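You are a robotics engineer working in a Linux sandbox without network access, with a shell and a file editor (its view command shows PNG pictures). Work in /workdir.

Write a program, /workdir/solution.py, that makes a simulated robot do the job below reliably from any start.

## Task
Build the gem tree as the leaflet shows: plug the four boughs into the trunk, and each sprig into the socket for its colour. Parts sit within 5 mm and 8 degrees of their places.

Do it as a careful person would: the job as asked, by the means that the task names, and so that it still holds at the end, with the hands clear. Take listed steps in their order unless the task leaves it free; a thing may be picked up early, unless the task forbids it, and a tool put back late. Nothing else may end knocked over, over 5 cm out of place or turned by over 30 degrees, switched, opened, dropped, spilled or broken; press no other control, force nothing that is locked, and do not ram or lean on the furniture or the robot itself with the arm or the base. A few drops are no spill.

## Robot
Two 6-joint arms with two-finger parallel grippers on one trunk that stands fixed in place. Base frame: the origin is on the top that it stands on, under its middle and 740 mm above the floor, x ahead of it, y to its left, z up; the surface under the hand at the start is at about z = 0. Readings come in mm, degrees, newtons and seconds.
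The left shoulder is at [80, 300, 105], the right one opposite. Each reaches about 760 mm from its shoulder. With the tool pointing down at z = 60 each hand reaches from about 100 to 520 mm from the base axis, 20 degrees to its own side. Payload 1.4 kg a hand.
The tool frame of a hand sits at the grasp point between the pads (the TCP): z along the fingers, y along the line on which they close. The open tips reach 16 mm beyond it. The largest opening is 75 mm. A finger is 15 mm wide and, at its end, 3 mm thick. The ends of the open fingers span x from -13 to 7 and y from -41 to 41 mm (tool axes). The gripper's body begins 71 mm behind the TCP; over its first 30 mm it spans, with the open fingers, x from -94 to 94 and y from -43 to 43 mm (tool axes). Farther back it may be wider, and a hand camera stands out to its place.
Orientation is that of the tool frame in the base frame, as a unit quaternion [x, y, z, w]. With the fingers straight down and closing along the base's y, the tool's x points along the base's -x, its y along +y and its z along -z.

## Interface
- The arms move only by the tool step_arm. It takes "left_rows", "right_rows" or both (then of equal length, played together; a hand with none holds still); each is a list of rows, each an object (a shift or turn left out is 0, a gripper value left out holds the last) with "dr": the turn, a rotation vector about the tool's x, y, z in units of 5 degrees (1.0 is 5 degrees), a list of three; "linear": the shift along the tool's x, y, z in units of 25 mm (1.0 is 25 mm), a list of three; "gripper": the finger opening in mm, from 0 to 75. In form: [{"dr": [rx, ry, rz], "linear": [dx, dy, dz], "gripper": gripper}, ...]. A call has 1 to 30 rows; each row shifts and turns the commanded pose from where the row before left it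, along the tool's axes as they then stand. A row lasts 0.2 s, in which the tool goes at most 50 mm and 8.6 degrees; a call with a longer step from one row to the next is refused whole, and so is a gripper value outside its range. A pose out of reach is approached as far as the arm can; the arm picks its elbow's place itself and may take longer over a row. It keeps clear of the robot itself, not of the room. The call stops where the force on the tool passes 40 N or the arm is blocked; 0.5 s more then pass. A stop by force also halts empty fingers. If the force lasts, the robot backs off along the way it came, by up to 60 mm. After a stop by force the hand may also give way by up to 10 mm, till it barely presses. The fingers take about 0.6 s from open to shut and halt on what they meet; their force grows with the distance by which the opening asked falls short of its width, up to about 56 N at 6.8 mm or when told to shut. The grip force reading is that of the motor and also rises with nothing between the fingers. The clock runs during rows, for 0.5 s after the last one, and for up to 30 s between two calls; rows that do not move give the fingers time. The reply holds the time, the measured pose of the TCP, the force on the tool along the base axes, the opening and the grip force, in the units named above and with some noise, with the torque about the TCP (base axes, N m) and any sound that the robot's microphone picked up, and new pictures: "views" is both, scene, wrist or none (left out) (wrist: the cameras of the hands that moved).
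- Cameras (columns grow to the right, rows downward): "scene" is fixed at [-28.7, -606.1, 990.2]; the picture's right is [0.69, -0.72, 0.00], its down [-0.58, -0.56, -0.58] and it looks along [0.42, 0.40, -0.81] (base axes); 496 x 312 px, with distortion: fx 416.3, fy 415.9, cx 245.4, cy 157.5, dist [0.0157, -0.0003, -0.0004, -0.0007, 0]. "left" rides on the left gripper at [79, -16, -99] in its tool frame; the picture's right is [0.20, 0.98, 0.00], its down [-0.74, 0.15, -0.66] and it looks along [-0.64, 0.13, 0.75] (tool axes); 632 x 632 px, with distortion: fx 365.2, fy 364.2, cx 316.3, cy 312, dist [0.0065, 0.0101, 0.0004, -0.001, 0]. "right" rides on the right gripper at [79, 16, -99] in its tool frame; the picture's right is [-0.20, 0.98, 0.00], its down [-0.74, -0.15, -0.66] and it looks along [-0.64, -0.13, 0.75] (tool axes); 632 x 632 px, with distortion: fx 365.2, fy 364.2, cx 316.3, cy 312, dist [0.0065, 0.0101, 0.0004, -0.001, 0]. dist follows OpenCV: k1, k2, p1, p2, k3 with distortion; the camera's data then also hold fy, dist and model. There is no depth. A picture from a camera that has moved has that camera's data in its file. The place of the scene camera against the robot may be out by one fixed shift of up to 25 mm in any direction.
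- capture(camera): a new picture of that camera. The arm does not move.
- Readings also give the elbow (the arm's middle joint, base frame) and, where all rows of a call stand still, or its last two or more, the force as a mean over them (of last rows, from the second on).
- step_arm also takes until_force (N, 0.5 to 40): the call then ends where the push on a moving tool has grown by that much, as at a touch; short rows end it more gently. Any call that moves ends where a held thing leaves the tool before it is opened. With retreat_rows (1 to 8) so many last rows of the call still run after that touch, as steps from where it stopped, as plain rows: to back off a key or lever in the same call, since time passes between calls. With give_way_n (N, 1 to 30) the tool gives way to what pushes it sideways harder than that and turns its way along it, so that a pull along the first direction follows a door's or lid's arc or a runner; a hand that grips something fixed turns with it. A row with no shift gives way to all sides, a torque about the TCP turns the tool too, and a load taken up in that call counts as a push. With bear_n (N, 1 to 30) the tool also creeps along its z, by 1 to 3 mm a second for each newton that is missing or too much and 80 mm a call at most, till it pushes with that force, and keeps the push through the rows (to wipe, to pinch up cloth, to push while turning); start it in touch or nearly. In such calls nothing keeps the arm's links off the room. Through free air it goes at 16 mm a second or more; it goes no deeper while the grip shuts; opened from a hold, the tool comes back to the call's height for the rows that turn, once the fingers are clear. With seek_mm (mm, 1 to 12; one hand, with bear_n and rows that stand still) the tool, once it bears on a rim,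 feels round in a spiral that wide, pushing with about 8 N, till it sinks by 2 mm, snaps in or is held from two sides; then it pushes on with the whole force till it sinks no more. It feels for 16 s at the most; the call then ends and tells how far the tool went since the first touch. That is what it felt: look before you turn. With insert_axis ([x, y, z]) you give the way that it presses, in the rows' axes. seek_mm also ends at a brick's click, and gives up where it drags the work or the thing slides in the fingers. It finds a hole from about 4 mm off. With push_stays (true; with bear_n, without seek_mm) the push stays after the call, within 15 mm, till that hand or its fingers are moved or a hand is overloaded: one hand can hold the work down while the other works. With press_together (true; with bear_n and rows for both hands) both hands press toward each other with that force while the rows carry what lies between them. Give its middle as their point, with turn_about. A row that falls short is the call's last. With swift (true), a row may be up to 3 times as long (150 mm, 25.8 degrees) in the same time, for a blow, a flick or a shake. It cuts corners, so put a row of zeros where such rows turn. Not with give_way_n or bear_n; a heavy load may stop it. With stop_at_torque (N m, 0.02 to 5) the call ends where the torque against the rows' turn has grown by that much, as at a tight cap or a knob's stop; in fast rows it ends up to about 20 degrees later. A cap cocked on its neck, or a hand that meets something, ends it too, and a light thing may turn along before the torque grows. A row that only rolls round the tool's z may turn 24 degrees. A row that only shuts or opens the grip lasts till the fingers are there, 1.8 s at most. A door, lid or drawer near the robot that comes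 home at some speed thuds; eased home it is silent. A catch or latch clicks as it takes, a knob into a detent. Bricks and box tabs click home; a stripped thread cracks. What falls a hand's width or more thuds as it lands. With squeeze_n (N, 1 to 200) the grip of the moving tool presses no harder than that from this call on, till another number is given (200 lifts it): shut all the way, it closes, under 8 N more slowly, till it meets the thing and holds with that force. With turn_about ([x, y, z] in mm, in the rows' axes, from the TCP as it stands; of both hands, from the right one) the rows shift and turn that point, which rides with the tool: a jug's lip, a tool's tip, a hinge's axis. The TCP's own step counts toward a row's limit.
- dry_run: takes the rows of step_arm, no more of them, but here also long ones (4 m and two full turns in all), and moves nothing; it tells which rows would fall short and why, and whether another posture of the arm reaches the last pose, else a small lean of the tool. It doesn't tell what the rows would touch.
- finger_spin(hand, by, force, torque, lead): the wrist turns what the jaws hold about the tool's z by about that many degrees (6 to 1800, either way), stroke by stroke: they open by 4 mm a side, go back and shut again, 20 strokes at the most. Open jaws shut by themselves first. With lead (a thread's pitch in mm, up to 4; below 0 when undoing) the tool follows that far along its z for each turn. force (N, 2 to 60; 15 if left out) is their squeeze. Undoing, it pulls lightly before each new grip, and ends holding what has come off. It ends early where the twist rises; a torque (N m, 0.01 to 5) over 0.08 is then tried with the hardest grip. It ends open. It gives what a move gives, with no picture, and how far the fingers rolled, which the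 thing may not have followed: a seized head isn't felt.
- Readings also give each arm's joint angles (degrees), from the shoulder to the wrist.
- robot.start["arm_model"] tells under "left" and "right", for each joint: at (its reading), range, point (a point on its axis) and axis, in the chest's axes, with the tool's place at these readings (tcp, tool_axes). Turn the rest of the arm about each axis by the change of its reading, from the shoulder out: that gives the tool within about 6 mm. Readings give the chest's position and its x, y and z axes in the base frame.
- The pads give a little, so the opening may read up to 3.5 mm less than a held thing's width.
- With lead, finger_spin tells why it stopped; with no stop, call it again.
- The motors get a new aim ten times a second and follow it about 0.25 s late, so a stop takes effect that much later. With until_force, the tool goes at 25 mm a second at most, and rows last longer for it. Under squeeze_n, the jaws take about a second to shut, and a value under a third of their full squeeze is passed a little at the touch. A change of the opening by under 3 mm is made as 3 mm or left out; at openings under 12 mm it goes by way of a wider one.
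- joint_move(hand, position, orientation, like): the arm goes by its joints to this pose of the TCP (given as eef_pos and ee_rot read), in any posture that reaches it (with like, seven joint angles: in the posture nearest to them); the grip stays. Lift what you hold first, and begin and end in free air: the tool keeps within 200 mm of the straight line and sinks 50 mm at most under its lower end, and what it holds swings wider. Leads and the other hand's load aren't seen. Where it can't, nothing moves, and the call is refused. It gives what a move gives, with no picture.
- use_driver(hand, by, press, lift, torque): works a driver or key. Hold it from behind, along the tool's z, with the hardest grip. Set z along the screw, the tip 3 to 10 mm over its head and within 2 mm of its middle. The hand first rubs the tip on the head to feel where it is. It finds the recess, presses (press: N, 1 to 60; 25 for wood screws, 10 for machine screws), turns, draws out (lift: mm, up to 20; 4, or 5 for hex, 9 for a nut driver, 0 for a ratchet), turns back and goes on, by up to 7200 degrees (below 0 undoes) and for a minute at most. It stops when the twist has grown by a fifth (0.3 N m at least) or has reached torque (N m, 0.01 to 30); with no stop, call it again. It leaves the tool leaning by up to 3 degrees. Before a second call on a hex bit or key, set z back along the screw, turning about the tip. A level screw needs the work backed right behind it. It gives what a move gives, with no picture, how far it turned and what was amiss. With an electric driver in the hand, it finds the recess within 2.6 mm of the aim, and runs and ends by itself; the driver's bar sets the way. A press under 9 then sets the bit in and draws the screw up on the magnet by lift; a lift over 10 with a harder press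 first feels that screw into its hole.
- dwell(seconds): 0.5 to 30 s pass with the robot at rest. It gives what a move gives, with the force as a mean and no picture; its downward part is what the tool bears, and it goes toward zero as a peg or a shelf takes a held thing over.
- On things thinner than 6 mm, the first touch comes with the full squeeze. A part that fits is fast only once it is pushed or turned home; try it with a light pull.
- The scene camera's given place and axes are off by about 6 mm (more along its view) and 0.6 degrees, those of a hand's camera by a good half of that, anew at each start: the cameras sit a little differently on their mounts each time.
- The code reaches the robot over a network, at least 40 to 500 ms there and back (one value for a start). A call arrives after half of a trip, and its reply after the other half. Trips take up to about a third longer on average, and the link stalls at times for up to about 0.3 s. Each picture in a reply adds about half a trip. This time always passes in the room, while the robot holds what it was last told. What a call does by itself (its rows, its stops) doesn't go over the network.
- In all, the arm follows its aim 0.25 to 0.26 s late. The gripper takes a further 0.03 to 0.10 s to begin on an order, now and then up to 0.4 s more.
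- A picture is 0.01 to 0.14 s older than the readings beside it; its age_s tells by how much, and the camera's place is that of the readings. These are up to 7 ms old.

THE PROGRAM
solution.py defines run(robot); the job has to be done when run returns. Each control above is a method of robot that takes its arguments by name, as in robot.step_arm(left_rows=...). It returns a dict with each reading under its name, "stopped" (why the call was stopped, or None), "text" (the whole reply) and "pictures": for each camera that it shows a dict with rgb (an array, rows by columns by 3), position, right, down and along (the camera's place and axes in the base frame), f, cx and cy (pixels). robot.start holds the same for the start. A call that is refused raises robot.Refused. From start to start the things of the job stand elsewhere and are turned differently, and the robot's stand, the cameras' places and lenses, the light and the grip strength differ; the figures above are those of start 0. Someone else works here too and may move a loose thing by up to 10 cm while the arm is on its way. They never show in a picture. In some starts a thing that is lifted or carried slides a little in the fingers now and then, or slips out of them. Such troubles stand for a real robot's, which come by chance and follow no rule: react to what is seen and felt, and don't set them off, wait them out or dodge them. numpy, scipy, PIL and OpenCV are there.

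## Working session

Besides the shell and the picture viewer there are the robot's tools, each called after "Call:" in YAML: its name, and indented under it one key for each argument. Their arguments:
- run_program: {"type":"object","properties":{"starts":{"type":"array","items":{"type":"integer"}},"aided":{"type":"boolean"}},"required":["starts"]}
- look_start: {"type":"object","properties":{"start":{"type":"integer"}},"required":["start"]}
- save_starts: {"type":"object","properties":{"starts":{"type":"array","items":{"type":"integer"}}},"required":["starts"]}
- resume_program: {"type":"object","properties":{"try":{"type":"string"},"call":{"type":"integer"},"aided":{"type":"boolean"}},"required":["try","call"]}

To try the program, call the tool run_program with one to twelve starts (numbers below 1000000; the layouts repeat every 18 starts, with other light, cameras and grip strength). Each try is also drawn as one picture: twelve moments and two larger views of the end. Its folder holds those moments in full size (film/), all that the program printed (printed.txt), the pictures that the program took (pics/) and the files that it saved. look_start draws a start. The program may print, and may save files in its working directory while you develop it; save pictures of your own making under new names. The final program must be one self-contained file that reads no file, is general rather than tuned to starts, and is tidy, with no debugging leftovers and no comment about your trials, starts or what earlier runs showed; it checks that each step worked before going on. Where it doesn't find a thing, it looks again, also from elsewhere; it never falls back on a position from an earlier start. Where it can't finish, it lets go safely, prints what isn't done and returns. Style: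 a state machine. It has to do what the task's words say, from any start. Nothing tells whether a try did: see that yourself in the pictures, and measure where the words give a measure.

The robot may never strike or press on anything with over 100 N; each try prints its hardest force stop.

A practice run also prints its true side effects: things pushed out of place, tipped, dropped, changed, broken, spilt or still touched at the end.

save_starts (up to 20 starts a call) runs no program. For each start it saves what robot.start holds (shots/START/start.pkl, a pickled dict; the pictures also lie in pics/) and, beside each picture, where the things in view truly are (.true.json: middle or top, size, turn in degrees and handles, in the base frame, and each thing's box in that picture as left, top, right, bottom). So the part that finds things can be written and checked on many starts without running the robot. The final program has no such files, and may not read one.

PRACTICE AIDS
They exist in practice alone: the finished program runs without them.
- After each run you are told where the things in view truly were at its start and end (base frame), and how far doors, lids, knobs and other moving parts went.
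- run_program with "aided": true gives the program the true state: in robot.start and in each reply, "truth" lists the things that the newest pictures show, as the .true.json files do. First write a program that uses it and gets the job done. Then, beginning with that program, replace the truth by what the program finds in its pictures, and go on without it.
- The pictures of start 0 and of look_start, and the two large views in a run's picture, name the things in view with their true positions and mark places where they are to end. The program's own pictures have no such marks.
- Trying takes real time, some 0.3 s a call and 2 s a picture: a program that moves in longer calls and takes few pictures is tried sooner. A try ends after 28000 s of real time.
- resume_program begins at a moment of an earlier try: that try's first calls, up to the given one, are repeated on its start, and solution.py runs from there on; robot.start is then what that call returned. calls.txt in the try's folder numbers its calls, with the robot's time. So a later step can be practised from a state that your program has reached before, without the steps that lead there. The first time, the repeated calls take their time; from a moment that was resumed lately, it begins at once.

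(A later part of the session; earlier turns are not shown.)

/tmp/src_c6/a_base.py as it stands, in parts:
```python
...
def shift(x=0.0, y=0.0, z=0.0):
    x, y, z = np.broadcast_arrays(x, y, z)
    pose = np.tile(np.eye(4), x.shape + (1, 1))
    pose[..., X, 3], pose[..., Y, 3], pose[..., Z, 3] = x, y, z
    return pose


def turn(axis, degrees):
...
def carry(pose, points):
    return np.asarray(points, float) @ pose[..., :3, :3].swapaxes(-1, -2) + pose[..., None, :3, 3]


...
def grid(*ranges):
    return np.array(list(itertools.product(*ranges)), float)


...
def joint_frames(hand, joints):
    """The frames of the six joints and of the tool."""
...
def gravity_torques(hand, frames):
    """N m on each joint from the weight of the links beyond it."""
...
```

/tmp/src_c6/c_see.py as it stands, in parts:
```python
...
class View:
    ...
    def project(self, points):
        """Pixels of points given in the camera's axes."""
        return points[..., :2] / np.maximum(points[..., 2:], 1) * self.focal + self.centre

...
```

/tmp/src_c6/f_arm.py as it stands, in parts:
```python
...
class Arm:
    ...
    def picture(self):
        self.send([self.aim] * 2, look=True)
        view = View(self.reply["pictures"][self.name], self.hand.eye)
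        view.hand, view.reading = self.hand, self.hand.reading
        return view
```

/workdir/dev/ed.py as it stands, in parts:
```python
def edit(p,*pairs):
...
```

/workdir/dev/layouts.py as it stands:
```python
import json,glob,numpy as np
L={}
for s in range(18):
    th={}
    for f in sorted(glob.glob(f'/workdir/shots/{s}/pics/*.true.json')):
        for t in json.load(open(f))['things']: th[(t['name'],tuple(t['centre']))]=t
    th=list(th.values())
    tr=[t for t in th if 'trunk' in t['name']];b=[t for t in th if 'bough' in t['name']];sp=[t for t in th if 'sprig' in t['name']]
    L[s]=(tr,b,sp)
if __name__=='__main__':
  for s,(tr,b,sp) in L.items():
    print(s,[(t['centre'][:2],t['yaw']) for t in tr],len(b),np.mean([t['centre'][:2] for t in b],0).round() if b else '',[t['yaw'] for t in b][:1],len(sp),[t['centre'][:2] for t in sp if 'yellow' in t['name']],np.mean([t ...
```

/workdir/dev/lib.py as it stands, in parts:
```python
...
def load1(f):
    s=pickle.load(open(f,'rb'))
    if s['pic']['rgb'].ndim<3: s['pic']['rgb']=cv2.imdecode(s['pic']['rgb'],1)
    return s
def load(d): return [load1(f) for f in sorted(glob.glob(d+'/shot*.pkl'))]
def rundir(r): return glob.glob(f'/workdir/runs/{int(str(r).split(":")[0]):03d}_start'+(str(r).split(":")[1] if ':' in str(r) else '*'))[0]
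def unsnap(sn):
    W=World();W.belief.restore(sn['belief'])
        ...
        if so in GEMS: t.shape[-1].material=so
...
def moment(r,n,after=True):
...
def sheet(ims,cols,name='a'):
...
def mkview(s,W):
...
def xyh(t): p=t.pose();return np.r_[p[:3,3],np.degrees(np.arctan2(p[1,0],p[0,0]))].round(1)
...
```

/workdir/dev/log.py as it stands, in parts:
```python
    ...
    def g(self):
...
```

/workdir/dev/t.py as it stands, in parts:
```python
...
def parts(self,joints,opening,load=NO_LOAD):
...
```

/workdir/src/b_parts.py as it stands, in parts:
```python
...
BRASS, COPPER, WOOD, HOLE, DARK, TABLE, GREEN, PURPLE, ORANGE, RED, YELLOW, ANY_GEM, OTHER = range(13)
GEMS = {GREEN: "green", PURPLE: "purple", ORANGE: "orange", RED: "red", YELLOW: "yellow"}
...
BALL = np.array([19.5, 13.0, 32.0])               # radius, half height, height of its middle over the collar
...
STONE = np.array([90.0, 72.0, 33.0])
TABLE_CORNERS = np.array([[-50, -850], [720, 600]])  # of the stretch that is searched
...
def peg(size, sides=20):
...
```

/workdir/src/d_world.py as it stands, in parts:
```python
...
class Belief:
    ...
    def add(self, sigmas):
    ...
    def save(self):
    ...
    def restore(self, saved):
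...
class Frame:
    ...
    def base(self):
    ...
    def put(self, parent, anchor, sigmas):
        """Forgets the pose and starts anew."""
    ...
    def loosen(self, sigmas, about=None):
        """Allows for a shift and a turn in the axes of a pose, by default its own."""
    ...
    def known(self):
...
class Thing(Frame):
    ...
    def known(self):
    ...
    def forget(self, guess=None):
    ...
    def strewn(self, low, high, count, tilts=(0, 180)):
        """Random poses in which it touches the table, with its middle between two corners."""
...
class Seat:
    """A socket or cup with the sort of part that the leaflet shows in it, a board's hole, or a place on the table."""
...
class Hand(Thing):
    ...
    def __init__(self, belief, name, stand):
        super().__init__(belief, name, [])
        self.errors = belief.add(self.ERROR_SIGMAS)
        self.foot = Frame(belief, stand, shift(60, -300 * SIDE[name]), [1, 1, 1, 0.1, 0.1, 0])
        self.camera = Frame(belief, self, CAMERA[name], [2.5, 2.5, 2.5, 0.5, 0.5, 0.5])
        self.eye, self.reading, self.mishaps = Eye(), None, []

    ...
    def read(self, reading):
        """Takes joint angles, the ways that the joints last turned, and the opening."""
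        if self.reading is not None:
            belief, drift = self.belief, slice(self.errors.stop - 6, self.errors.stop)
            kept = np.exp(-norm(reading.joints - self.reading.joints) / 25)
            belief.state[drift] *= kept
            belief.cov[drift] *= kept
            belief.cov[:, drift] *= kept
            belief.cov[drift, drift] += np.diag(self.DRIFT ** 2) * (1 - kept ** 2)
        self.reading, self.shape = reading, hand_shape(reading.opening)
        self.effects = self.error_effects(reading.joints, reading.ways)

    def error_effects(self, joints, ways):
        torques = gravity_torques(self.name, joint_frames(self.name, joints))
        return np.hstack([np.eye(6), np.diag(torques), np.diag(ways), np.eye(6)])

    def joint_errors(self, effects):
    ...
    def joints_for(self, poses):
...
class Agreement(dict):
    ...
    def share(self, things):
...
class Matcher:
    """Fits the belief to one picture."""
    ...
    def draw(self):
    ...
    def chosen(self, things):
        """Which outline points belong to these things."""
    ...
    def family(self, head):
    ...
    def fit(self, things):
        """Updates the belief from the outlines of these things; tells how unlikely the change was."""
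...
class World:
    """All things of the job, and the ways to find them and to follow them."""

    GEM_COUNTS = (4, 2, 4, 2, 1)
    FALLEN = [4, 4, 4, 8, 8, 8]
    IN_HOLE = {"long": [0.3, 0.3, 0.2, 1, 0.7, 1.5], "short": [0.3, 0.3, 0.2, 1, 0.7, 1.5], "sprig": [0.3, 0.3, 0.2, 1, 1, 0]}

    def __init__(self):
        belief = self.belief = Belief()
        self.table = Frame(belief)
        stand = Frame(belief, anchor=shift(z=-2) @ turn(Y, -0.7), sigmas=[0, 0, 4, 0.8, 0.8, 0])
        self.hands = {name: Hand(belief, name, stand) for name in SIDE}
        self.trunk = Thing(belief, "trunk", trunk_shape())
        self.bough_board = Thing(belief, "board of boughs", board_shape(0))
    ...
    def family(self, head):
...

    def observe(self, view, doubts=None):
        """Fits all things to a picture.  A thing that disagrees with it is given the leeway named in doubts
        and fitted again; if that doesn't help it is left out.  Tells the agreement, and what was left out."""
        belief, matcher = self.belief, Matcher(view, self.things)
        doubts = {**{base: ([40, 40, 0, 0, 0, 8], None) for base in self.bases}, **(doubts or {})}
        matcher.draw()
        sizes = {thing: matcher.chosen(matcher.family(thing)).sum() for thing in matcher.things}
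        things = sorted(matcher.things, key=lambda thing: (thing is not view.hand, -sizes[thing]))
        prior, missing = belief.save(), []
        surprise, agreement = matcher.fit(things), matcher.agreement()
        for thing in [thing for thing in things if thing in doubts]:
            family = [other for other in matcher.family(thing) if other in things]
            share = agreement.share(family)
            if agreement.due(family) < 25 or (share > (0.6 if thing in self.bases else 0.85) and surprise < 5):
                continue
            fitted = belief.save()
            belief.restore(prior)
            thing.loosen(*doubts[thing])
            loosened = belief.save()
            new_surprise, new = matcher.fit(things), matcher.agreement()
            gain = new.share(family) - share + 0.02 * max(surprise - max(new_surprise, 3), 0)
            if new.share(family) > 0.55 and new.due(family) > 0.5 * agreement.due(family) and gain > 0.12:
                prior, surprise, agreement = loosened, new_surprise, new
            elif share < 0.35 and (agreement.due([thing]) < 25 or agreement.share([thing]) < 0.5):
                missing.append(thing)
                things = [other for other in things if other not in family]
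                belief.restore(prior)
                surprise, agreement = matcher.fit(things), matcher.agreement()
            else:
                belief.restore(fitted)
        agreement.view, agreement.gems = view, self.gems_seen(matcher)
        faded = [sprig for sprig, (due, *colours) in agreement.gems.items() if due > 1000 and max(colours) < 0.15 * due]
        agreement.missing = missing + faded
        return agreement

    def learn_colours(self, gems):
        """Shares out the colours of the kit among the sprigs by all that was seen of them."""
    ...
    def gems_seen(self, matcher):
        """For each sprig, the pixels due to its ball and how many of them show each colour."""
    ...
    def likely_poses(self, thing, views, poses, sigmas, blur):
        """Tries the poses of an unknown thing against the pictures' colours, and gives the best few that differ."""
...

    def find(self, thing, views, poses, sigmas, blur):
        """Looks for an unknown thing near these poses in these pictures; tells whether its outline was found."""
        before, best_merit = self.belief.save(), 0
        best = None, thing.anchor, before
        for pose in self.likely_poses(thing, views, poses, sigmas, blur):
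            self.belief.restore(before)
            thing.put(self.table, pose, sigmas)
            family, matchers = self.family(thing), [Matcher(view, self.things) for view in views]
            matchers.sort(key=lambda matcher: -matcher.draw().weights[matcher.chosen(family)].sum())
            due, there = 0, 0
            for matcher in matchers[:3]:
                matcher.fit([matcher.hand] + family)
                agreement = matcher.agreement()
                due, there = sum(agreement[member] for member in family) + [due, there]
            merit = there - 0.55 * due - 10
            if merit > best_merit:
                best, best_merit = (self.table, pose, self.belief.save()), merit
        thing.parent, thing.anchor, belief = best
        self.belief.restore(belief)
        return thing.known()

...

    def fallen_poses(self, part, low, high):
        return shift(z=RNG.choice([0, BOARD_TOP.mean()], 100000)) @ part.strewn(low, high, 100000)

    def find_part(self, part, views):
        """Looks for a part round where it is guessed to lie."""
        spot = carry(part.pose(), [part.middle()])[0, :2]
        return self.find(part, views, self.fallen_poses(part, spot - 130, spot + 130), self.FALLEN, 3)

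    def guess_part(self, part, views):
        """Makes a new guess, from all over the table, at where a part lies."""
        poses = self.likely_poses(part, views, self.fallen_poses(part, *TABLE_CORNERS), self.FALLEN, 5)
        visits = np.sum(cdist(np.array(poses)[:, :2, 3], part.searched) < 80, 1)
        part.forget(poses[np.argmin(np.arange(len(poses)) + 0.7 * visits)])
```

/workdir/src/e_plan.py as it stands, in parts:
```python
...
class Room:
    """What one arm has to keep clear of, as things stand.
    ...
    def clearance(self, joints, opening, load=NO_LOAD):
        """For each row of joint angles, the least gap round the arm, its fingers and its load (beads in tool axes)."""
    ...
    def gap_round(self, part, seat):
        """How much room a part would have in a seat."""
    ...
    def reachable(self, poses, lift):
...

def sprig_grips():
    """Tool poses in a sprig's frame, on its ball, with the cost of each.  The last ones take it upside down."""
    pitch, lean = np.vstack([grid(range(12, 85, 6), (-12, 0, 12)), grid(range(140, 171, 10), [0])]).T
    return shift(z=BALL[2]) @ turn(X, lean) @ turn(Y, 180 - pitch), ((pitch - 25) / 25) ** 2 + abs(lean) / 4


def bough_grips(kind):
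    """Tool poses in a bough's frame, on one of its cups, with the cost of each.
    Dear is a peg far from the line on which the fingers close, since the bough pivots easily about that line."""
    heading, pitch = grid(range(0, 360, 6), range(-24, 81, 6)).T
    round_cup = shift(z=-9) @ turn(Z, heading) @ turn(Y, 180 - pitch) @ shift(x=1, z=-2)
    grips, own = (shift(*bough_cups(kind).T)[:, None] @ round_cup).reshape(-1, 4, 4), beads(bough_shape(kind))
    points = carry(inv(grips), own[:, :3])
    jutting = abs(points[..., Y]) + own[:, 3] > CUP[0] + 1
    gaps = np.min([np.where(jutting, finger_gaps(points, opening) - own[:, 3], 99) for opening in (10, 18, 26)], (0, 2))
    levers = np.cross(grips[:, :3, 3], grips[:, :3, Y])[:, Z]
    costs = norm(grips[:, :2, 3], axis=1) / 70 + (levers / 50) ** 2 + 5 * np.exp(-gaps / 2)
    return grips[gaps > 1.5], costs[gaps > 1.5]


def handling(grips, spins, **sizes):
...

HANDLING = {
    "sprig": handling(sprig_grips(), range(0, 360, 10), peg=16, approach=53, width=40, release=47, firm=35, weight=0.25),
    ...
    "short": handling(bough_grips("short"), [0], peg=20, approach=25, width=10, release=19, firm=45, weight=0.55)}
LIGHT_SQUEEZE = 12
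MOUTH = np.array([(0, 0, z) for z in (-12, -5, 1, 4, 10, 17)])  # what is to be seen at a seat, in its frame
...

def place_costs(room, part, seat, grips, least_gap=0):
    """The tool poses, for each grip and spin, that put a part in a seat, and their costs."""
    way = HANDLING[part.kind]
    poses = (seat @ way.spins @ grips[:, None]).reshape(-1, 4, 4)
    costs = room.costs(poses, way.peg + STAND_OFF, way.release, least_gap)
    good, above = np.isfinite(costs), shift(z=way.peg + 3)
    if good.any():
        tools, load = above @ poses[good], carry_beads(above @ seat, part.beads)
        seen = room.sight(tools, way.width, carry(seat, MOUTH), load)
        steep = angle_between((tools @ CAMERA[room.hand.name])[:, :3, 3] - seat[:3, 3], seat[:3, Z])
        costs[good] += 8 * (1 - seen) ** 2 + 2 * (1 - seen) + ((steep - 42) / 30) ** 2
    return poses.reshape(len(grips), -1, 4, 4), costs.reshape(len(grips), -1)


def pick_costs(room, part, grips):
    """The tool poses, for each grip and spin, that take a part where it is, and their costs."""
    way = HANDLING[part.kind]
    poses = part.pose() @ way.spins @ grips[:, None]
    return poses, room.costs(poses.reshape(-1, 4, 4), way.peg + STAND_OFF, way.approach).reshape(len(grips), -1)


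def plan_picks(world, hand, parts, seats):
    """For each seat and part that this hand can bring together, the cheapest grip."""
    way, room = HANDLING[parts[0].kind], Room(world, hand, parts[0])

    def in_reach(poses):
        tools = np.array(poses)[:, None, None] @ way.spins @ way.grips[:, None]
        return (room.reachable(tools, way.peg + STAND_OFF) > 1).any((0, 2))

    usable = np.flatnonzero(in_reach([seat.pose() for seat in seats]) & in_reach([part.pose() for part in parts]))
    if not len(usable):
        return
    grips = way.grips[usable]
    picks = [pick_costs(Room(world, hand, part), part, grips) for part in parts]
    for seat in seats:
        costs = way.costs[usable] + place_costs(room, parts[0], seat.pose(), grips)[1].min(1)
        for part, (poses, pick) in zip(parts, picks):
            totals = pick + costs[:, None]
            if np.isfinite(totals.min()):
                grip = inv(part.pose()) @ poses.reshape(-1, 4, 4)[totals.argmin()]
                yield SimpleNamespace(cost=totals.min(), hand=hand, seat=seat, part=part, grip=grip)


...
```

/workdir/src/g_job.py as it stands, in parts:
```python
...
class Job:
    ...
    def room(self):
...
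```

View /workdir/v/a.png

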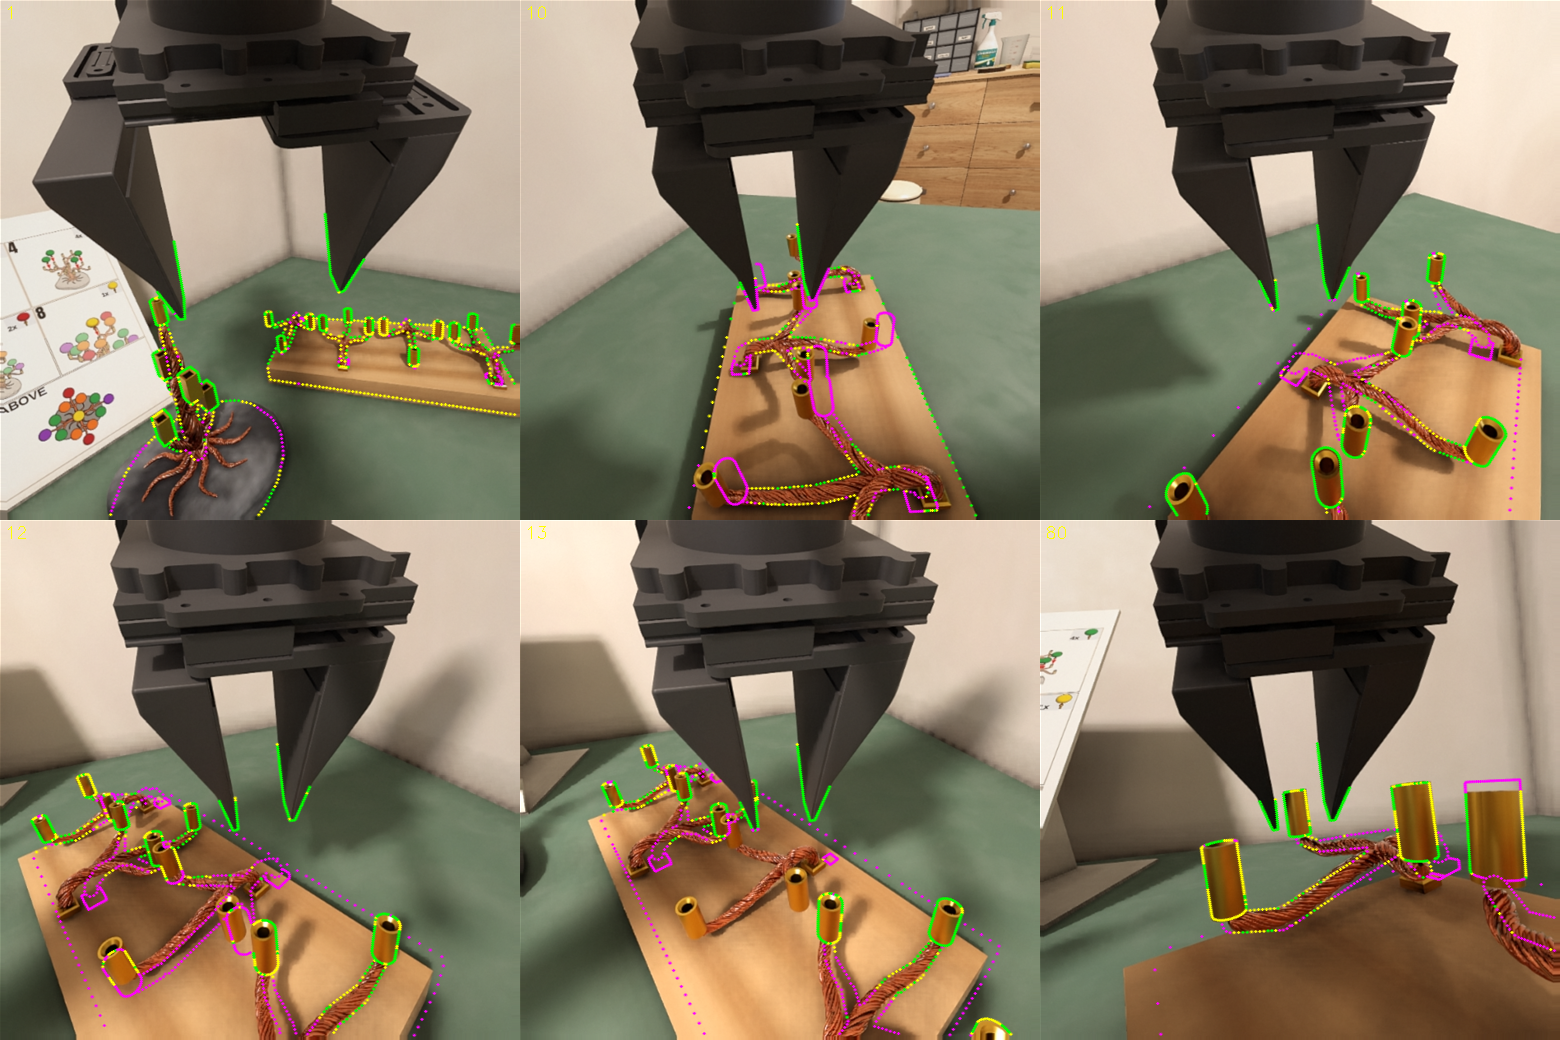

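```bash
cd /workdir/dev; export OMP_NUM_THREADS=1 OPENBLAS_NUM_THREADS=1; cat > q.py <<'EOF'
from lib import *
W,v,p,s=moment('21:2',14,False);h=v.hand;h.read(v.reading);sv=W.belief.save();e0=h.joint_errors(h.effects)
print(gravity_torques('right',joint_frames('right',v.reading.joints)),gravity_torques('right',joint_frames('right',moment('21:2',13)[3]['reading'].joints)))
d=np.arange(h.errors.stop-6,h.errors.stop)
for sg in (0.3,0.5,0.5,0.8):
    W.belief.restore(sv);W.belief.cov[d,d]+=sg**2;a=W.observe(v);print(sg,round(a.share([W.trunk]),2),round(a.share(W.family(W.sprig_board)),2),round(a.share([p]),2),h.joint_errors(h.effects)-e0)
EOF
python3 q.py; grep -h -A3 '^survey' ../runs/018_start58/log.txt ../runs/020_start81/log.txt; cat ed.py; python3 -c "
import pickle;s=pickle.load(open('../shots/2/start.pkl','rb'));print(s['arm_model']['right']['range'])"
```

```text
[ 0.   10.94  4.76  0.69  0.17  0.  ] [0.   7.74 4.51 0.89 0.15 0.  ]
0.3 0.85 0.71 0.82 [-0.37  0.57  0.1  -0.49 -0.33  0.43]
0.5 0.84 0.76 0.8 [-0.35  0.63 -0.04 -0.42 -0.3   0.5 ]
0.5 0.85 0.79 0.79 [-0.35  0.64 -0.05 -0.44 -0.33  0.48]
0.8 0.84 0.76 0.69 [-0.36  0.77 -0.31 -0.26 -0.29  0.56]
survey t=4 real=3 right open 74.9
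   pic 1r all 0.96/169
   pic 2r all 0.94/309
   pic 3r all 0.92/461
--
survey t=4 real=3 right open 74.9
   pic 1r all 0.93/422
   pic 2r all 0.90/564
   pic 3r all 0.89/203
def edit(p,*pairs):
    p='/workdir/'+p;s=open(p).read()
    for a,b in pairs:
        if isinstance(a,tuple):
            i=s.index(a[0]);j=s.index(a[1],i) if a[1] else len(s);s=s[:i]+b+s[j:]
        else:
            assert s.count(a)==1,(p,a,s.count(a));s=s.replace(a,b)
    open(p,'w').write(s)
[[-148.0, 173.0], [-88.0, 118.0], [0.0, 0.0], [2.0, 175.0], [-88.0, 88.0], [2.0, 178.0], [-118.0, 118.0]]
```

```bash
cd /workdir/dev; export OMP_NUM_THREADS=1 OPENBLAS_NUM_THREADS=1; cat > /tmp/e7.py <<'EOF'
import sys;sys.path.insert(0,'/workdir/dev')
from ed import edit
edit('src/d_world.py',
("""    def error_effects(self, joints, ways):""","""    def unsettle(self, sigma):
        \"\"\"Allows for the joints being farther off than they mostly are.\"\"\"
        self.belief.cov[self.drift, self.drift] += sigma ** 2 * np.eye(6)

    def error_effects(self, joints, ways):"""),
("""        self.errors = belief.add(self.ERROR_SIGMAS)
""","""        self.errors = belief.add(self.ERROR_SIGMAS)
        self.drift = slice(self.errors.stop - 6, self.errors.stop)
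"""),
("belief, drift = self.belief, slice(self.errors.stop - 6, self.errors.stop)","belief, drift = self.belief, self.drift"),
("""    FALLEN = [4, 4, 4, 8, 8, 8]
""","""    NUDGED, MOVED, FALLEN = [4, 4, 0, 0, 0, 1.5], [40, 40, 0, 0, 0, 8], [4, 4, 4, 8, 8, 8]
"""),
(("    def observe(self, view, doubts=None):","        agreement.view, agreement.gems ="),'''    def observe(self, view, doubts=None):
        """Fits all things to a picture.  A thing that disagrees with it is given the leeways named in doubts, one after
        the other, and fitted again; if that doesn't help it is left out.  Tells the agreement, and what was left out."""
        belief, matcher = self.belief, Matcher(view, self.things)
        doubts = {**{base: [(self.NUDGED,), (self.MOVED,)] for base in self.bases}, **(doubts or {})}
        matcher.draw()
        sizes = {thing: matcher.chosen(matcher.family(thing)).sum() for thing in matcher.things}
        things = sorted(matcher.things, key=lambda thing: (thing is not view.hand, -sizes[thing]))
        prior, missing = belief.save(), []
        surprise, agreement = matcher.fit(things), matcher.agreement()
        for thing, leeway in [(thing, leeway) for thing in things for leeway in doubts.get(thing, [])]:
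            family = [other for other in matcher.family(thing) if other in things]
            share = agreement.share(family)
            if agreement.due(family) < 25 or (share > (0.6 if thing in self.bases else 0.85) and surprise < 5):
                continue
            fitted = belief.save()
            belief.restore(prior)
            thing.loosen(*leeway)
            view.hand.unsettle(0.3 * (thing in self.bases))
            loosened = belief.save()
            new_surprise, new = matcher.fit(things), matcher.agreement()
            gain = new.share(family) - share + 0.02 * max(surprise - max(new_surprise, 3), 0)
            gone = share < 0.35 and (agreement.due([thing]) < 25 or agreement.share([thing]) < 0.5)
            if new.share(family) > 0.55 and new.due(family) > 0.5 * agreement.due(family) and gain > 0.12:
                prior, surprise, agreement = loosened, new_surprise, new
            elif gone and leeway is doubts[thing][-1]:
                missing.append(thing)
                things = [other for other in things if other not in family]
                belief.restore(prior)
                surprise, agreement = matcher.fit(things), matcher.agreement()
            else:
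                belief.restore(fitted)
'''),
(("    def find(self, thing, views, poses, sigmas, blur):","    def fallen_poses("),'''    def try_poses(self, thing, views, poses, sigmas):
        """Fits a thing to these pictures from each pose, and leaves it where its outline is best seen, if anywhere."""
        before, best_merit = self.belief.save(), 0
        best = None, thing.anchor, before
        for pose in poses:
            self.belief.restore(before)
            thing.put(self.table, pose, sigmas)
            family, matchers = self.family(thing), [Matcher(view, self.things) for view in views]
            matchers.sort(key=lambda matcher: -matcher.draw().weights[matcher.chosen(family)].sum())
            due, there = 0, 0
            for matcher in matchers[:3]:
                matcher.fit([matcher.hand] + family)
                agreement = matcher.agreement()
                due, there = sum(agreement[member] for member in family) + [due, there]
            merit = there - 0.55 * due - 10
            if merit > best_merit:
                best, best_merit = (self.table, pose, self.belief.save()), merit
        thing.parent, thing.anchor, belief = best
        self.belief.restore(belief)

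    def try_both_ways(self, base, views):
        """A board with its parts looks much the same when it is turned half round."""
        self.try_poses(base, views, base.pose() @ turn(Z, [0, 0, 180, 180]), [7, 7, 0, 0, 0, 2])

    def find_base(self, base, views):
        spots = grid(*(range(low, high, 25) for low, high in zip(*TABLE_CORNERS)), range(0, 360, 20))
        for other in self.bases:
            if other.known():
                spots = spots[norm(spots[:, :2] - other.pose()[:2, 3], axis=1) > 120]
        x, y, heading = spots.T
        sigmas, unfitted = [15, 15, 0, 0, 0, 8], self.belief.save()
        self.try_poses(base, views, self.likely_poses(base, views, shift(x, y) @ turn(Z, heading), sigmas, 5), sigmas)
        if base.known():
            base.forget()
            self.belief.restore(unfitted)
            self.try_both_ways(base, views)

'''),
(("        return self.find(part, views, self.fallen_poses(part, spot - 130","\n\n    def guess_part"),
"""        poses = self.likely_poses(part, views, self.fallen_poses(part, spot - 130, spot + 130), self.FALLEN, 3)
        self.try_poses(part, views, poses, self.FALLEN)"""),
)
EOF
python3 /tmp/e7.py; grep -n "def attach" -B8 ../src/d_world.py | head -3; cat > t5.py <<'EOF'
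from lib import *
from layouts import L
for r in sys.argv[1:]:
    S=[load1(f'{rundir(r)}/shot{n:03d}.pkl') for n in range(1,8)];W=unsnap(S[0]['snap']);t0=time.time()
    views=[mkview(s,W) for s in S];out=''
    for b in 2*W.bases:
        if not b.known(): W.find_base(b,views);out+='+-'[not b.known()]
    for v in views: a=W.observe(v);W.learn_colours(a.gems);out+=f' {a.share(W.things):.2f}'+'M'*len(a.missing)
    l=[x for x in L[int(r.split(':')[1])%18][1] if 'long' in x['name']][0]
    print(r,out,'board yaw err',round((xyh(W.bough_board)[3]-l['yaw']-90+180)%360-180),round(time.time()-t0),flush=True)
EOF
(python3 t5.py 18:56 18:57 18:58 18:62 18:66 20:67 21:11 21:11 21:10 21:5 21:0 17:36 17:37 17:38 17:39 > /tmp/a.txt 2>&1 & python3 t5.py 20:68 20:69 20:70 20:71 20:72 20:73 20:81 21:2 21:7 17:40 17:41 17:44 17:48 17:49 > /tmp/b.txt 2>&1; wait); cat /tmp/a.txt /tmp/b.txt
```

```text
59-        moves[:, self.slot] = self.own_moves()
60-        return moves
61-
18:56 +++ 0.82 0.91 0.90 0.91 0.89 0.88 0.84 board yaw err 0 15
18:57 +++ 0.89 0.89 0.92 0.84 0.93 0.91 0.88 board yaw err 0 15
18:58 +++ 0.95 0.95 0.92 0.89 0.88 0.87 0.86 board yaw err 1 15
18:62 +++ 0.83 0.87 0.84 0.83 0.91 0.90 0.87 board yaw err 2 12
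18:66 -+++ 0.89 0.87 0.89 0.84 0.88 0.92 0.94 board yaw err 0 15
20:67 +++ 0.90 0.90 0.87 0.80 0.88 0.87 0.89 board yaw err 0 13
21:11 +++ 0.93 0.94 0.89 0.89 0.81 0.79 0.00 board yaw err 2 11
21:11 +++ 0.93 0.93 0.91 0.89 0.81 0.80 0.00 board yaw err 2 11
21:10 +++ 0.92 0.90 0.92 0.89 0.79 0.80 0.00 board yaw err 0 11
21:5 +++ 0.89 0.94 0.92 0.91 0.90 0.84 0.00 board yaw err 0 10
21:0 +++ 0.92 0.92 0.84 0.87 0.93 0.92 0.88 board yaw err 0 11
17:36 +++ 0.91 0.89 0.84 0.85 0.93 0.89 0.75 board yaw err 0 12
17:37 +++ 0.92 0.91 0.93 0.91 0.92 0.90 0.93 board yaw err -2 12
17:38 +++ 0.89 0.90 0.90 0.90 0.88 0.91 0.89 board yaw err 0 11
17:39 +++ 0.90 0.91 0.92 0.90 0.90 0.91 0.86 board yaw err 0 12
20:68 +++ 0.93 0.86 0.86 0.86 0.95 0.91 0.84 board yaw err 0 16
20:69 +++ 0.91 0.88 0.90 0.84 0.87 0.85 0.94 board yaw err 0 15
20:70 +++ 0.92 0.90 0.86 0.77 0.88 0.91 0.86 board yaw err -1 15
20:71 +++ 0.90 0.92 0.84 0.86 0.92 0.87 0.92 board yaw err 3 12
20:72 +++ 0.90 0.90 0.84 0.88 0.92 0.85 0.84 board yaw err 0 12
20:73 +++ 0.93 0.91 0.90 0.87 0.93 0.90 0.97 board yaw err -2 12
20:81 +++ 0.93 0.92 0.89 0.83 0.89 0.88 0.91 board yaw err 2 12
21:2 +++ 0.92 0.92 0.90 0.92 0.90 0.88 0.80 board yaw err 0 12
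21:7 +++ 0.89 0.91 0.91 0.87 0.89 0.85 0.86 board yaw err 2 12
17:40 +++ 0.92 0.91 0.90 0.87 0.90 0.90 0.87 board yaw err 1 11
17:41 +++ 0.90 0.96 0.92 0.92 0.84 0.81 0.00 board yaw err 0 11
17:44 +++ 0.00 0.91 0.90 0.85 0.90 0.89 0.91 board yaw err 2 12
17:48 -+++ 0.86 0.88 0.89 0.82 0.91 0.91 0.84 board yaw err 0 14
17:49 +++ 0.89 0.92 0.88 0.77 0.93 0.87 0.90 board yaw err 0 13
```

```bash
cd /workdir/dev; export OMP_NUM_THREADS=1 OPENBLAS_NUM_THREADS=1; cat > q.py <<'EOF'
from lib import *
import lib
for r in sys.argv[1:]:
    S=[load1(f'{rundir(r)}/shot{n:03d}.pkl') for n in range(1,8)];W=unsnap(S[0]['snap'])
    views=[mkview(s,W) for s in S];b=W.bough_board;W.find_base(W.trunk,views);sv=W.belief.save();W.find_base(b,views);P=b.pose();out=[]
    for a in (0,0,0,0,180,180,180):
        W.belief.restore(sv);b.put(W.table,P@turn(Z,a),[7,7,0,0,0,2]);fam=W.family(b);ms=[Matcher(v,W.things) for v in views];ms.sort(key=lambda m:-m.draw().weights[m.chosen(fam)].sum());t=0
        for m in ms[:3]: m.fit([m.hand]+fam);g=m.agreement();t=t+sum(g[x] for x in fam)
        out.append(round(t[1]-.55*t[0]))
    print(r,out,flush=True)
EOF
(python3 q.py 18:56 18:57 18:58 18:62 18:66 20:67 21:11 21:10 21:5 21:0  > /tmp/a.txt 2>&1 & python3 q.py 20:68 20:69 20:70 20:71 20:72 20:73 20:81 21:2 21:7 17:48 > /tmp/b.txt 2>&1; wait); cat /tmp/a.txt /tmp/b.txt
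```

```text
18:56 [337, 337, 332, 348, 36, 26, 26]
18:57 [326, 324, 317, 324, 34, 28, 27]
18:58 [306, 306, 303, 306, 78, 81, 82]
18:62 [226, 224, 225, 236, 35, 23, 35]
18:66 [373, 378, 381, 380, 25, 23, 22]
20:67 [355, 344, 346, 350, 9, 15, 14]
21:11 [132, 132, 131, 130, 34, 33, 30]
21:10 [-432, -449, -435, -442, -455, -458, -453]
21:5 [138, 140, 140, 143, 4, 6, 5]
21:0 [247, 249, 254, 254, 19, 23, 20]
20:68 [297, 303, 301, 299, 50, 54, 52]
20:69 [267, 270, 264, 266, 14, 10, 21]
20:70 [358, 352, 348, 354, 30, 34, 35]
20:71 [249, 249, 246, 234, 36, 32, 41]
20:72 [244, 245, 240, 244, 13, 13, 14]
20:73 [309, 312, 310, 309, 6, 9, 7]
20:81 [322, 328, 328, 323, 64, 58, 61]
21:2 [341, 335, 341, 329, 13, 6, 7]
21:7 [338, 343, 349, 336, 55, 56, 37]
17:48 [383, 374, 389, 374, 44, 33, 36]
```

```bash
cd /workdir/dev; export OMP_NUM_THREADS=1 OPENBLAS_NUM_THREADS=1; for s in 5 10 0 7; do echo == $s; grep -v 'slide miss' ../runs/021_start$s/log.txt | grep -A22 DROP | grep -E 'DROP|pic|SETB|search|reach' | cut -c1-120 | awk '!/no way/ || !c++' | tail -n 9; done
```

```text
== 5
search t=603 real=514 right open 46.4
   pic 108r all 0.84/155
   pic 109r all 0.86/233
   pic 110r all 0.76/128
search t=662 real=555 right open 46.4
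   pic 120r all 0.88/386
   pic 121r all 0.90/381
   pic 122l all 0.91/333
  SETBACK no way to plug in a purple sprig
== 10
  SETBACK DROP green sprig [ 234.2 -157.3  135.6] pic 56
  SETBACK emulated slip
search t=345 real=306 right open 47.3
   pic 57r all 0.91/525
   pic 58r all 0.91/443
   pic 59r all 0.89/639
  SETBACK no way to plug in a green sprig
== 0
   pic 78r all 0.86/334 MOVED short bough 4 part 0.89/306 off [  8.7 -19.5 -13.6   4.4   1.9  -2.4]
  SETBACK the fingers aren't at the short bough
  SETBACK DROP green sprig [301.4  -1.5 112.8] pic 112
  SETBACK emulated slip
search t=697 real=591 right open 46.8
   pic 113r all 0.82/256
   pic 114r all 0.80/427
   pic 115r all 0.84/247
  SETBACK no way to plug in a green sprig
== 7
search t=699 real=582 right open 47.0
   pic 109r all 0.87/627
   pic 110l all 0.85/369
   pic 111l all 0.92/321
search t=782 real=628 left open 47.0
   pic 121r all 0.00/0
   pic 122r all 0.00/0
   pic 123r all 0.00/0
  SETBACK no way to plug in a purple sprig
```

```bash
cd /workdir/dev; export OMP_NUM_THREADS=1 OPENBLAS_NUM_THREADS=1; cat > q.py <<'EOF'
from lib import *
ims=[]
for r,ns in (('21:5',(120,121,122)),('21:10',(57,58,59)),('21:0',(113,114,115)),('21:7',(121,122,123))):
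    W,v,p,s=moment(r,ns[-1]);vs=[mkview(load1(f'{rundir(r)}/shot{n:03d}.pkl'),W) for n in ns]
    W.find_part(p,vs);print(r,p.name,p.known(),carry(p.pose(),[(0,0,32)])[0],'axis',p.pose()[:3,2])
    for v in vs[:2]:
        sk=Matcher(v,W.things).draw();c=v.project(carry(inv(v.hand.camera.pose())@p.pose(),[(0,0,20)]))[0];ims.append(draw(sk,(c[0]-150,c[1]-150,300),390,r,4))
    pickle.dump((W,p),open(f'/tmp/stray{r[3:]}.pkl','wb'))
sheet(ims,4)
EOF
python3 q.py
```

```text
21:5 sprig True [ 252.33 -295.43   19.89] axis [-0.81 -0.59 -0.04]
21:10 sprig True [ 174.66 -137.45   33.97] axis [ 0.01  0.   -1.  ]
21:0 sprig True [221.35   9.18  34.61] axis [-0.01 -0.   -1.  ]
21:7 sprig True [ 699.57 -289.71   19.38] axis [0.83 0.38 0.4 ]
```

View /workdir/v/a.png

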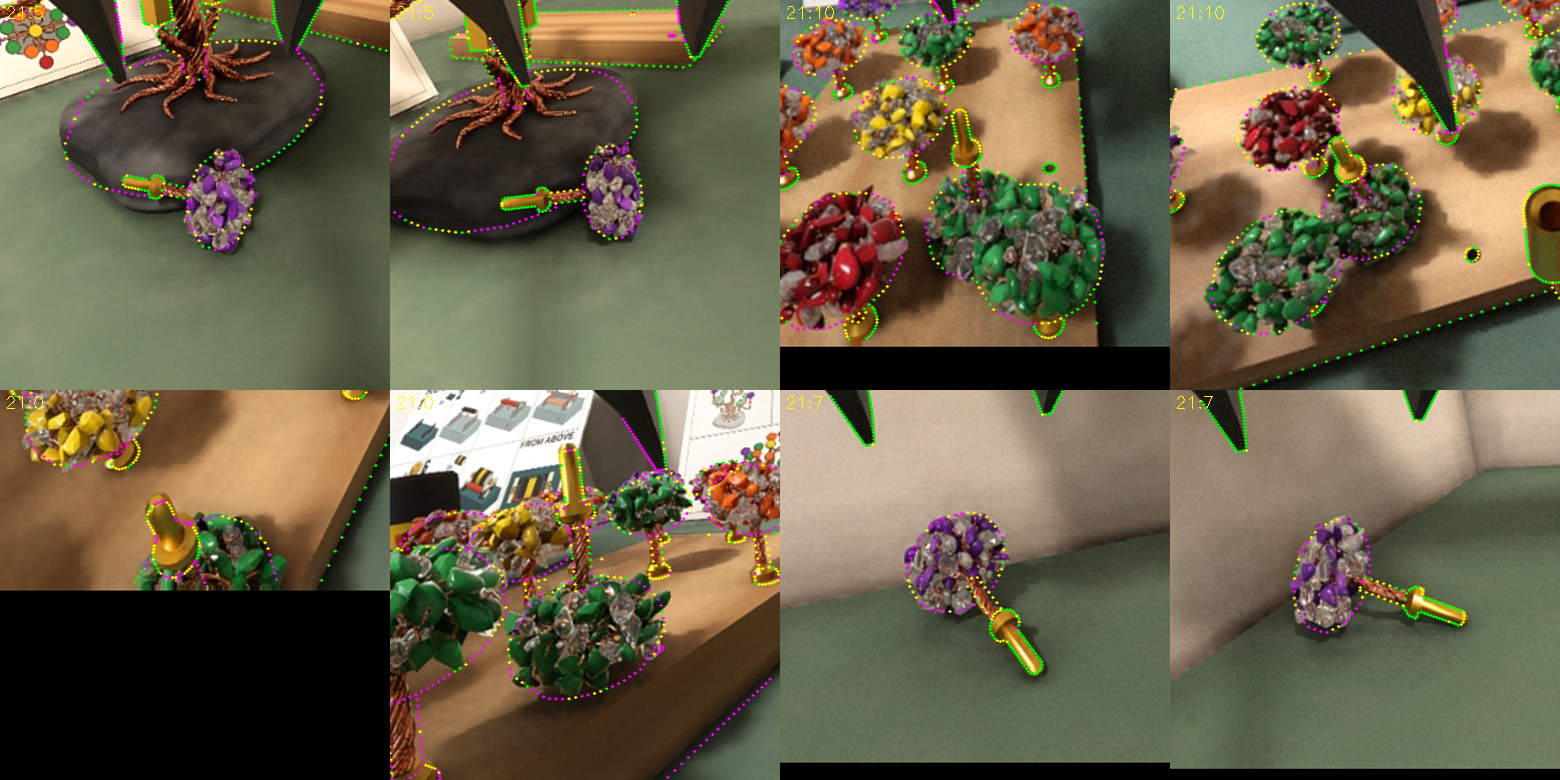

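```bash
cd /workdir/dev; export OMP_NUM_THREADS=1 OPENBLAS_NUM_THREADS=1; cat > /tmp/e8.py <<'EOF'
import sys;sys.path.insert(0,'/workdir/dev')
from ed import edit
edit('src/d_world.py',
("""            due, there = 0, 0
            for matcher in matchers[:3]:
                matcher.fit([matcher.hand] + family)
                agreement = matcher.agreement()
                due, there = sum(agreement[member] for member in family) + [due, there]
            merit = there - 0.55 * due - 10
""","""            merit = -10
            for matcher in matchers[:3]:
                matcher.fit([matcher.hand] + family)
                agreement = matcher.agreement()
                merit += agreement.due(family) * (agreement.share(family) - 0.55)
                for sprig, (due, *colours) in self.gems_seen(matcher).items():
                    if sprig in family and sprig.sort in GEMS:
                        merit += 30 * (colours[sprig.sort - GREEN] - 0.3 * due) / (due + 500)
"""))
edit('src/e_plan.py',
(("def sprig_grips():","def bough_grips("),'''def sprig_grips(height, pitches, leans):
    """Tool poses in a sprig's frame, at this height of it, with the cost of each."""
    pitch, lean = grid(pitches, leans).T
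    return shift(z=height) @ turn(X, lean) @ turn(Y, 180 - pitch), ((pitch - 25) / 25) ** 2 + abs(lean) / 4


'''),
(("HANDLING = {","LIGHT_SQUEEZE ="),'''SPRIG_SIZES = dict(spins=range(0, 360, 10), peg=16, weight=0.25)
BALL_SIZES = dict(SPRIG_SIZES, approach=53, width=40, release=47, firm=35)
BOUGH_SIZES = dict(spins=[0], peg=20, approach=25, width=10, release=19, firm=45)
HANDLING = {"sprig": handling(sprig_grips(BALL[2], range(12, 85, 6), (-12, 0, 12)), **BALL_SIZES),
            "long": handling(bough_grips("long"), weight=0.7, **BOUGH_SIZES),
            "short": handling(bough_grips("short"), weight=0.55, **BOUGH_SIZES)}
# Ways to move a fallen sprig that can't be plugged in from where it lies: by its ball from any side, and by its peg.
SALVAGE = [handling(sprig_grips(BALL[2], range(20, 171, 15), (-12, 0, 12)), **BALL_SIZES),
           handling(sprig_grips(-8, range(60, 151, 15), (-8, 0, 8)), approach=22, width=4.5, release=16, firm=25, **SPRIG_SIZES)]
'''),
("""def place_costs(room, part, seat, grips, least_gap=0):
    \"\"\"The tool poses, for each grip and spin, that put a part in a seat, and their costs.\"\"\"
    way = HANDLING[part.kind]
""","""def place_costs(room, part, way, seat, grips, least_gap=0):
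    \"\"\"The tool poses, for each grip and spin, that put a part in a seat, and their costs.\"\"\"
"""),
("def pick_costs(room, part, grips):","def pick_costs(room, part, way, grips):"),
("""    way = HANDLING[part.kind]
    poses = part.pose() @ way.spins""","""    poses = part.pose() @ way.spins"""),
("def plan_picks(world, hand, parts, seats):","def plan_picks(world, hand, way, parts, seats):"),
("    way, room = HANDLING[parts[0].kind], Room(world, hand, parts[0])\n","    room = Room(world, hand, parts[0])\n"),
("""    grips = way.grips[usable]
    picks = [pick_costs(Room(world, hand, part), part, grips) for part in parts]
    for seat in seats:
        costs = way.costs[usable] + place_costs(room, parts[0], seat.pose(), grips)[1].min(1)
        for part, (poses, pick) in zip(parts, picks):
            totals = pick + costs[:, None]
""","""    picks = [pick_costs(Room(world, hand, part), part, way, way.grips[usable]) for part in parts]
    good = np.isfinite([costs for _, costs in picks]).any((0, 2))
    for seat in seats * int(good.any()):
        costs = way.costs[usable]
        costs[good] += place_costs(room, parts[0], way, seat.pose(), way.grips[usable[good]])[1].min(1)
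        for part, (poses, pick) in zip(parts, picks):
            totals = pick + costs[:, None]
"""),
("hand=hand, seat=seat, part=part, grip=grip)","hand=hand, way=way, seat=seat, part=part, grip=grip)"),
)
EOF
python3 /tmp/e8.py; cat > q.py <<'EOF'
from lib import *
import lib
for r in (5,10,0,7):
    W,p=pickle.load(open(f'/tmp/stray{r}.pkl','rb'));room=Room(W,W.hands['right'],p);t0=time.time()
    places=[Seat(W.table,pose) for pose in p.strewn([150,-600],[520,450],1000,(40,100))];places=sorted(places,key=lambda q:-min(room.gap_round(p,q),50))[:20]
    for way in SALVAGE:
        for h in W.hands.values():
            c=pick_costs(Room(W,h,p),p,way,way.grips)[1];pl=list(plan_picks(W,h,way,[p],places))
            print(r,way.width,h.name,'picks',np.isfinite(c).sum(),round(c.min(),1),'plans',len(pl),round(min([x.cost for x in pl]+[999])),round(time.time()-t0))
EOF
python3 q.py
```

```text
5 40 right picks 0 inf plans 0 999 0
5 40 left picks 0 inf plans 0 999 1
5 4.5 right picks 0 inf plans 0 999 1
5 4.5 left picks 0 inf plans 0 999 1
10 40 right picks 0 inf plans 0 999 0
10 40 left picks 0 inf plans 0 999 1
10 4.5 right picks 27 5.1 plans 0 999 1
10 4.5 left picks 9 4.1 plans 0 999 1
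0 40 right picks 6 5.6 plans 0 999 0
0 40 left picks 5 11.5 plans 0 999 1
0 4.5 right picks 34 2.3 plans 3 43 1
0 4.5 left picks 35 2.6 plans 0 999 1
7 40 right picks 3 10.4 plans 7 37 0
7 40 left picks 0 inf plans 0 999 1
7 4.5 right picks 0 inf plans 0 999 1
7 4.5 left picks 0 inf plans 0 999 1
```

```bash
cd /workdir/dev; export OMP_NUM_THREADS=1 OPENBLAS_NUM_THREADS=1; cat > q.py <<'EOF'
from lib import *
import lib
W,p=pickle.load(open(f'/tmp/stray5.pkl','rb'));print(carry(inv(W.trunk.pose())@p.pose(),[(0,0,32),(0,0,-8)]))
gg=lib.ground_gaps
def ell(thing,points):
    if thing is not W.trunk: return gg(thing,points)
    q=carry(inv(thing.pose()),points);r=norm(q[...,:2]/STONE[:2],axis=-1);b=np.stack([(r-1)*80,q[...,2]-33],-1)
    return norm(np.maximum(b,0),axis=-1)+np.minimum(b.max(-1),0)
for f in (gg,ell,lambda t,p:99+0*p[...,0]):
  lib.ground_gaps=f
  for way in SALVAGE:
    h=W.hands['right'];room=Room(W,h,p);poses=(p.pose()@way.spins@way.grips[:,None]).reshape(-1,4,4);ok=room.reachable(poses,24)>1;J=h.joints_for(poses[ok]);c=room.clearance(J,way.approach);print(ok.sum(),np.sort(c)[::-1][:8])
EOF
python3 q.py
```

```text
[[67.17 83.36 19.89]
 [83.13 46.71 21.5 ]]
133 [ -9.1  -10.82 -11.15 -11.4  -11.53 -11.54 -11.86 -12.03]
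25 [ -9.06 -10.1  -14.81 -15.28 -15.69 -18.49 -18.75 -19.61]
133 [-1.5  -2.28 -2.53 -3.02 -3.9  -3.93 -4.11 -4.15]
25 [ -3.45  -7.07 -14.58 -15.28 -15.69 -18.64 -18.75 -19.61]
133 [ 2.79  0.05 -1.09 -1.5  -1.67 -2.03 -2.46 -4.15]
25 [  4.33  -1.97  -2.65 -10.92 -13.96 -14.58 -15.28 -15.39]
```

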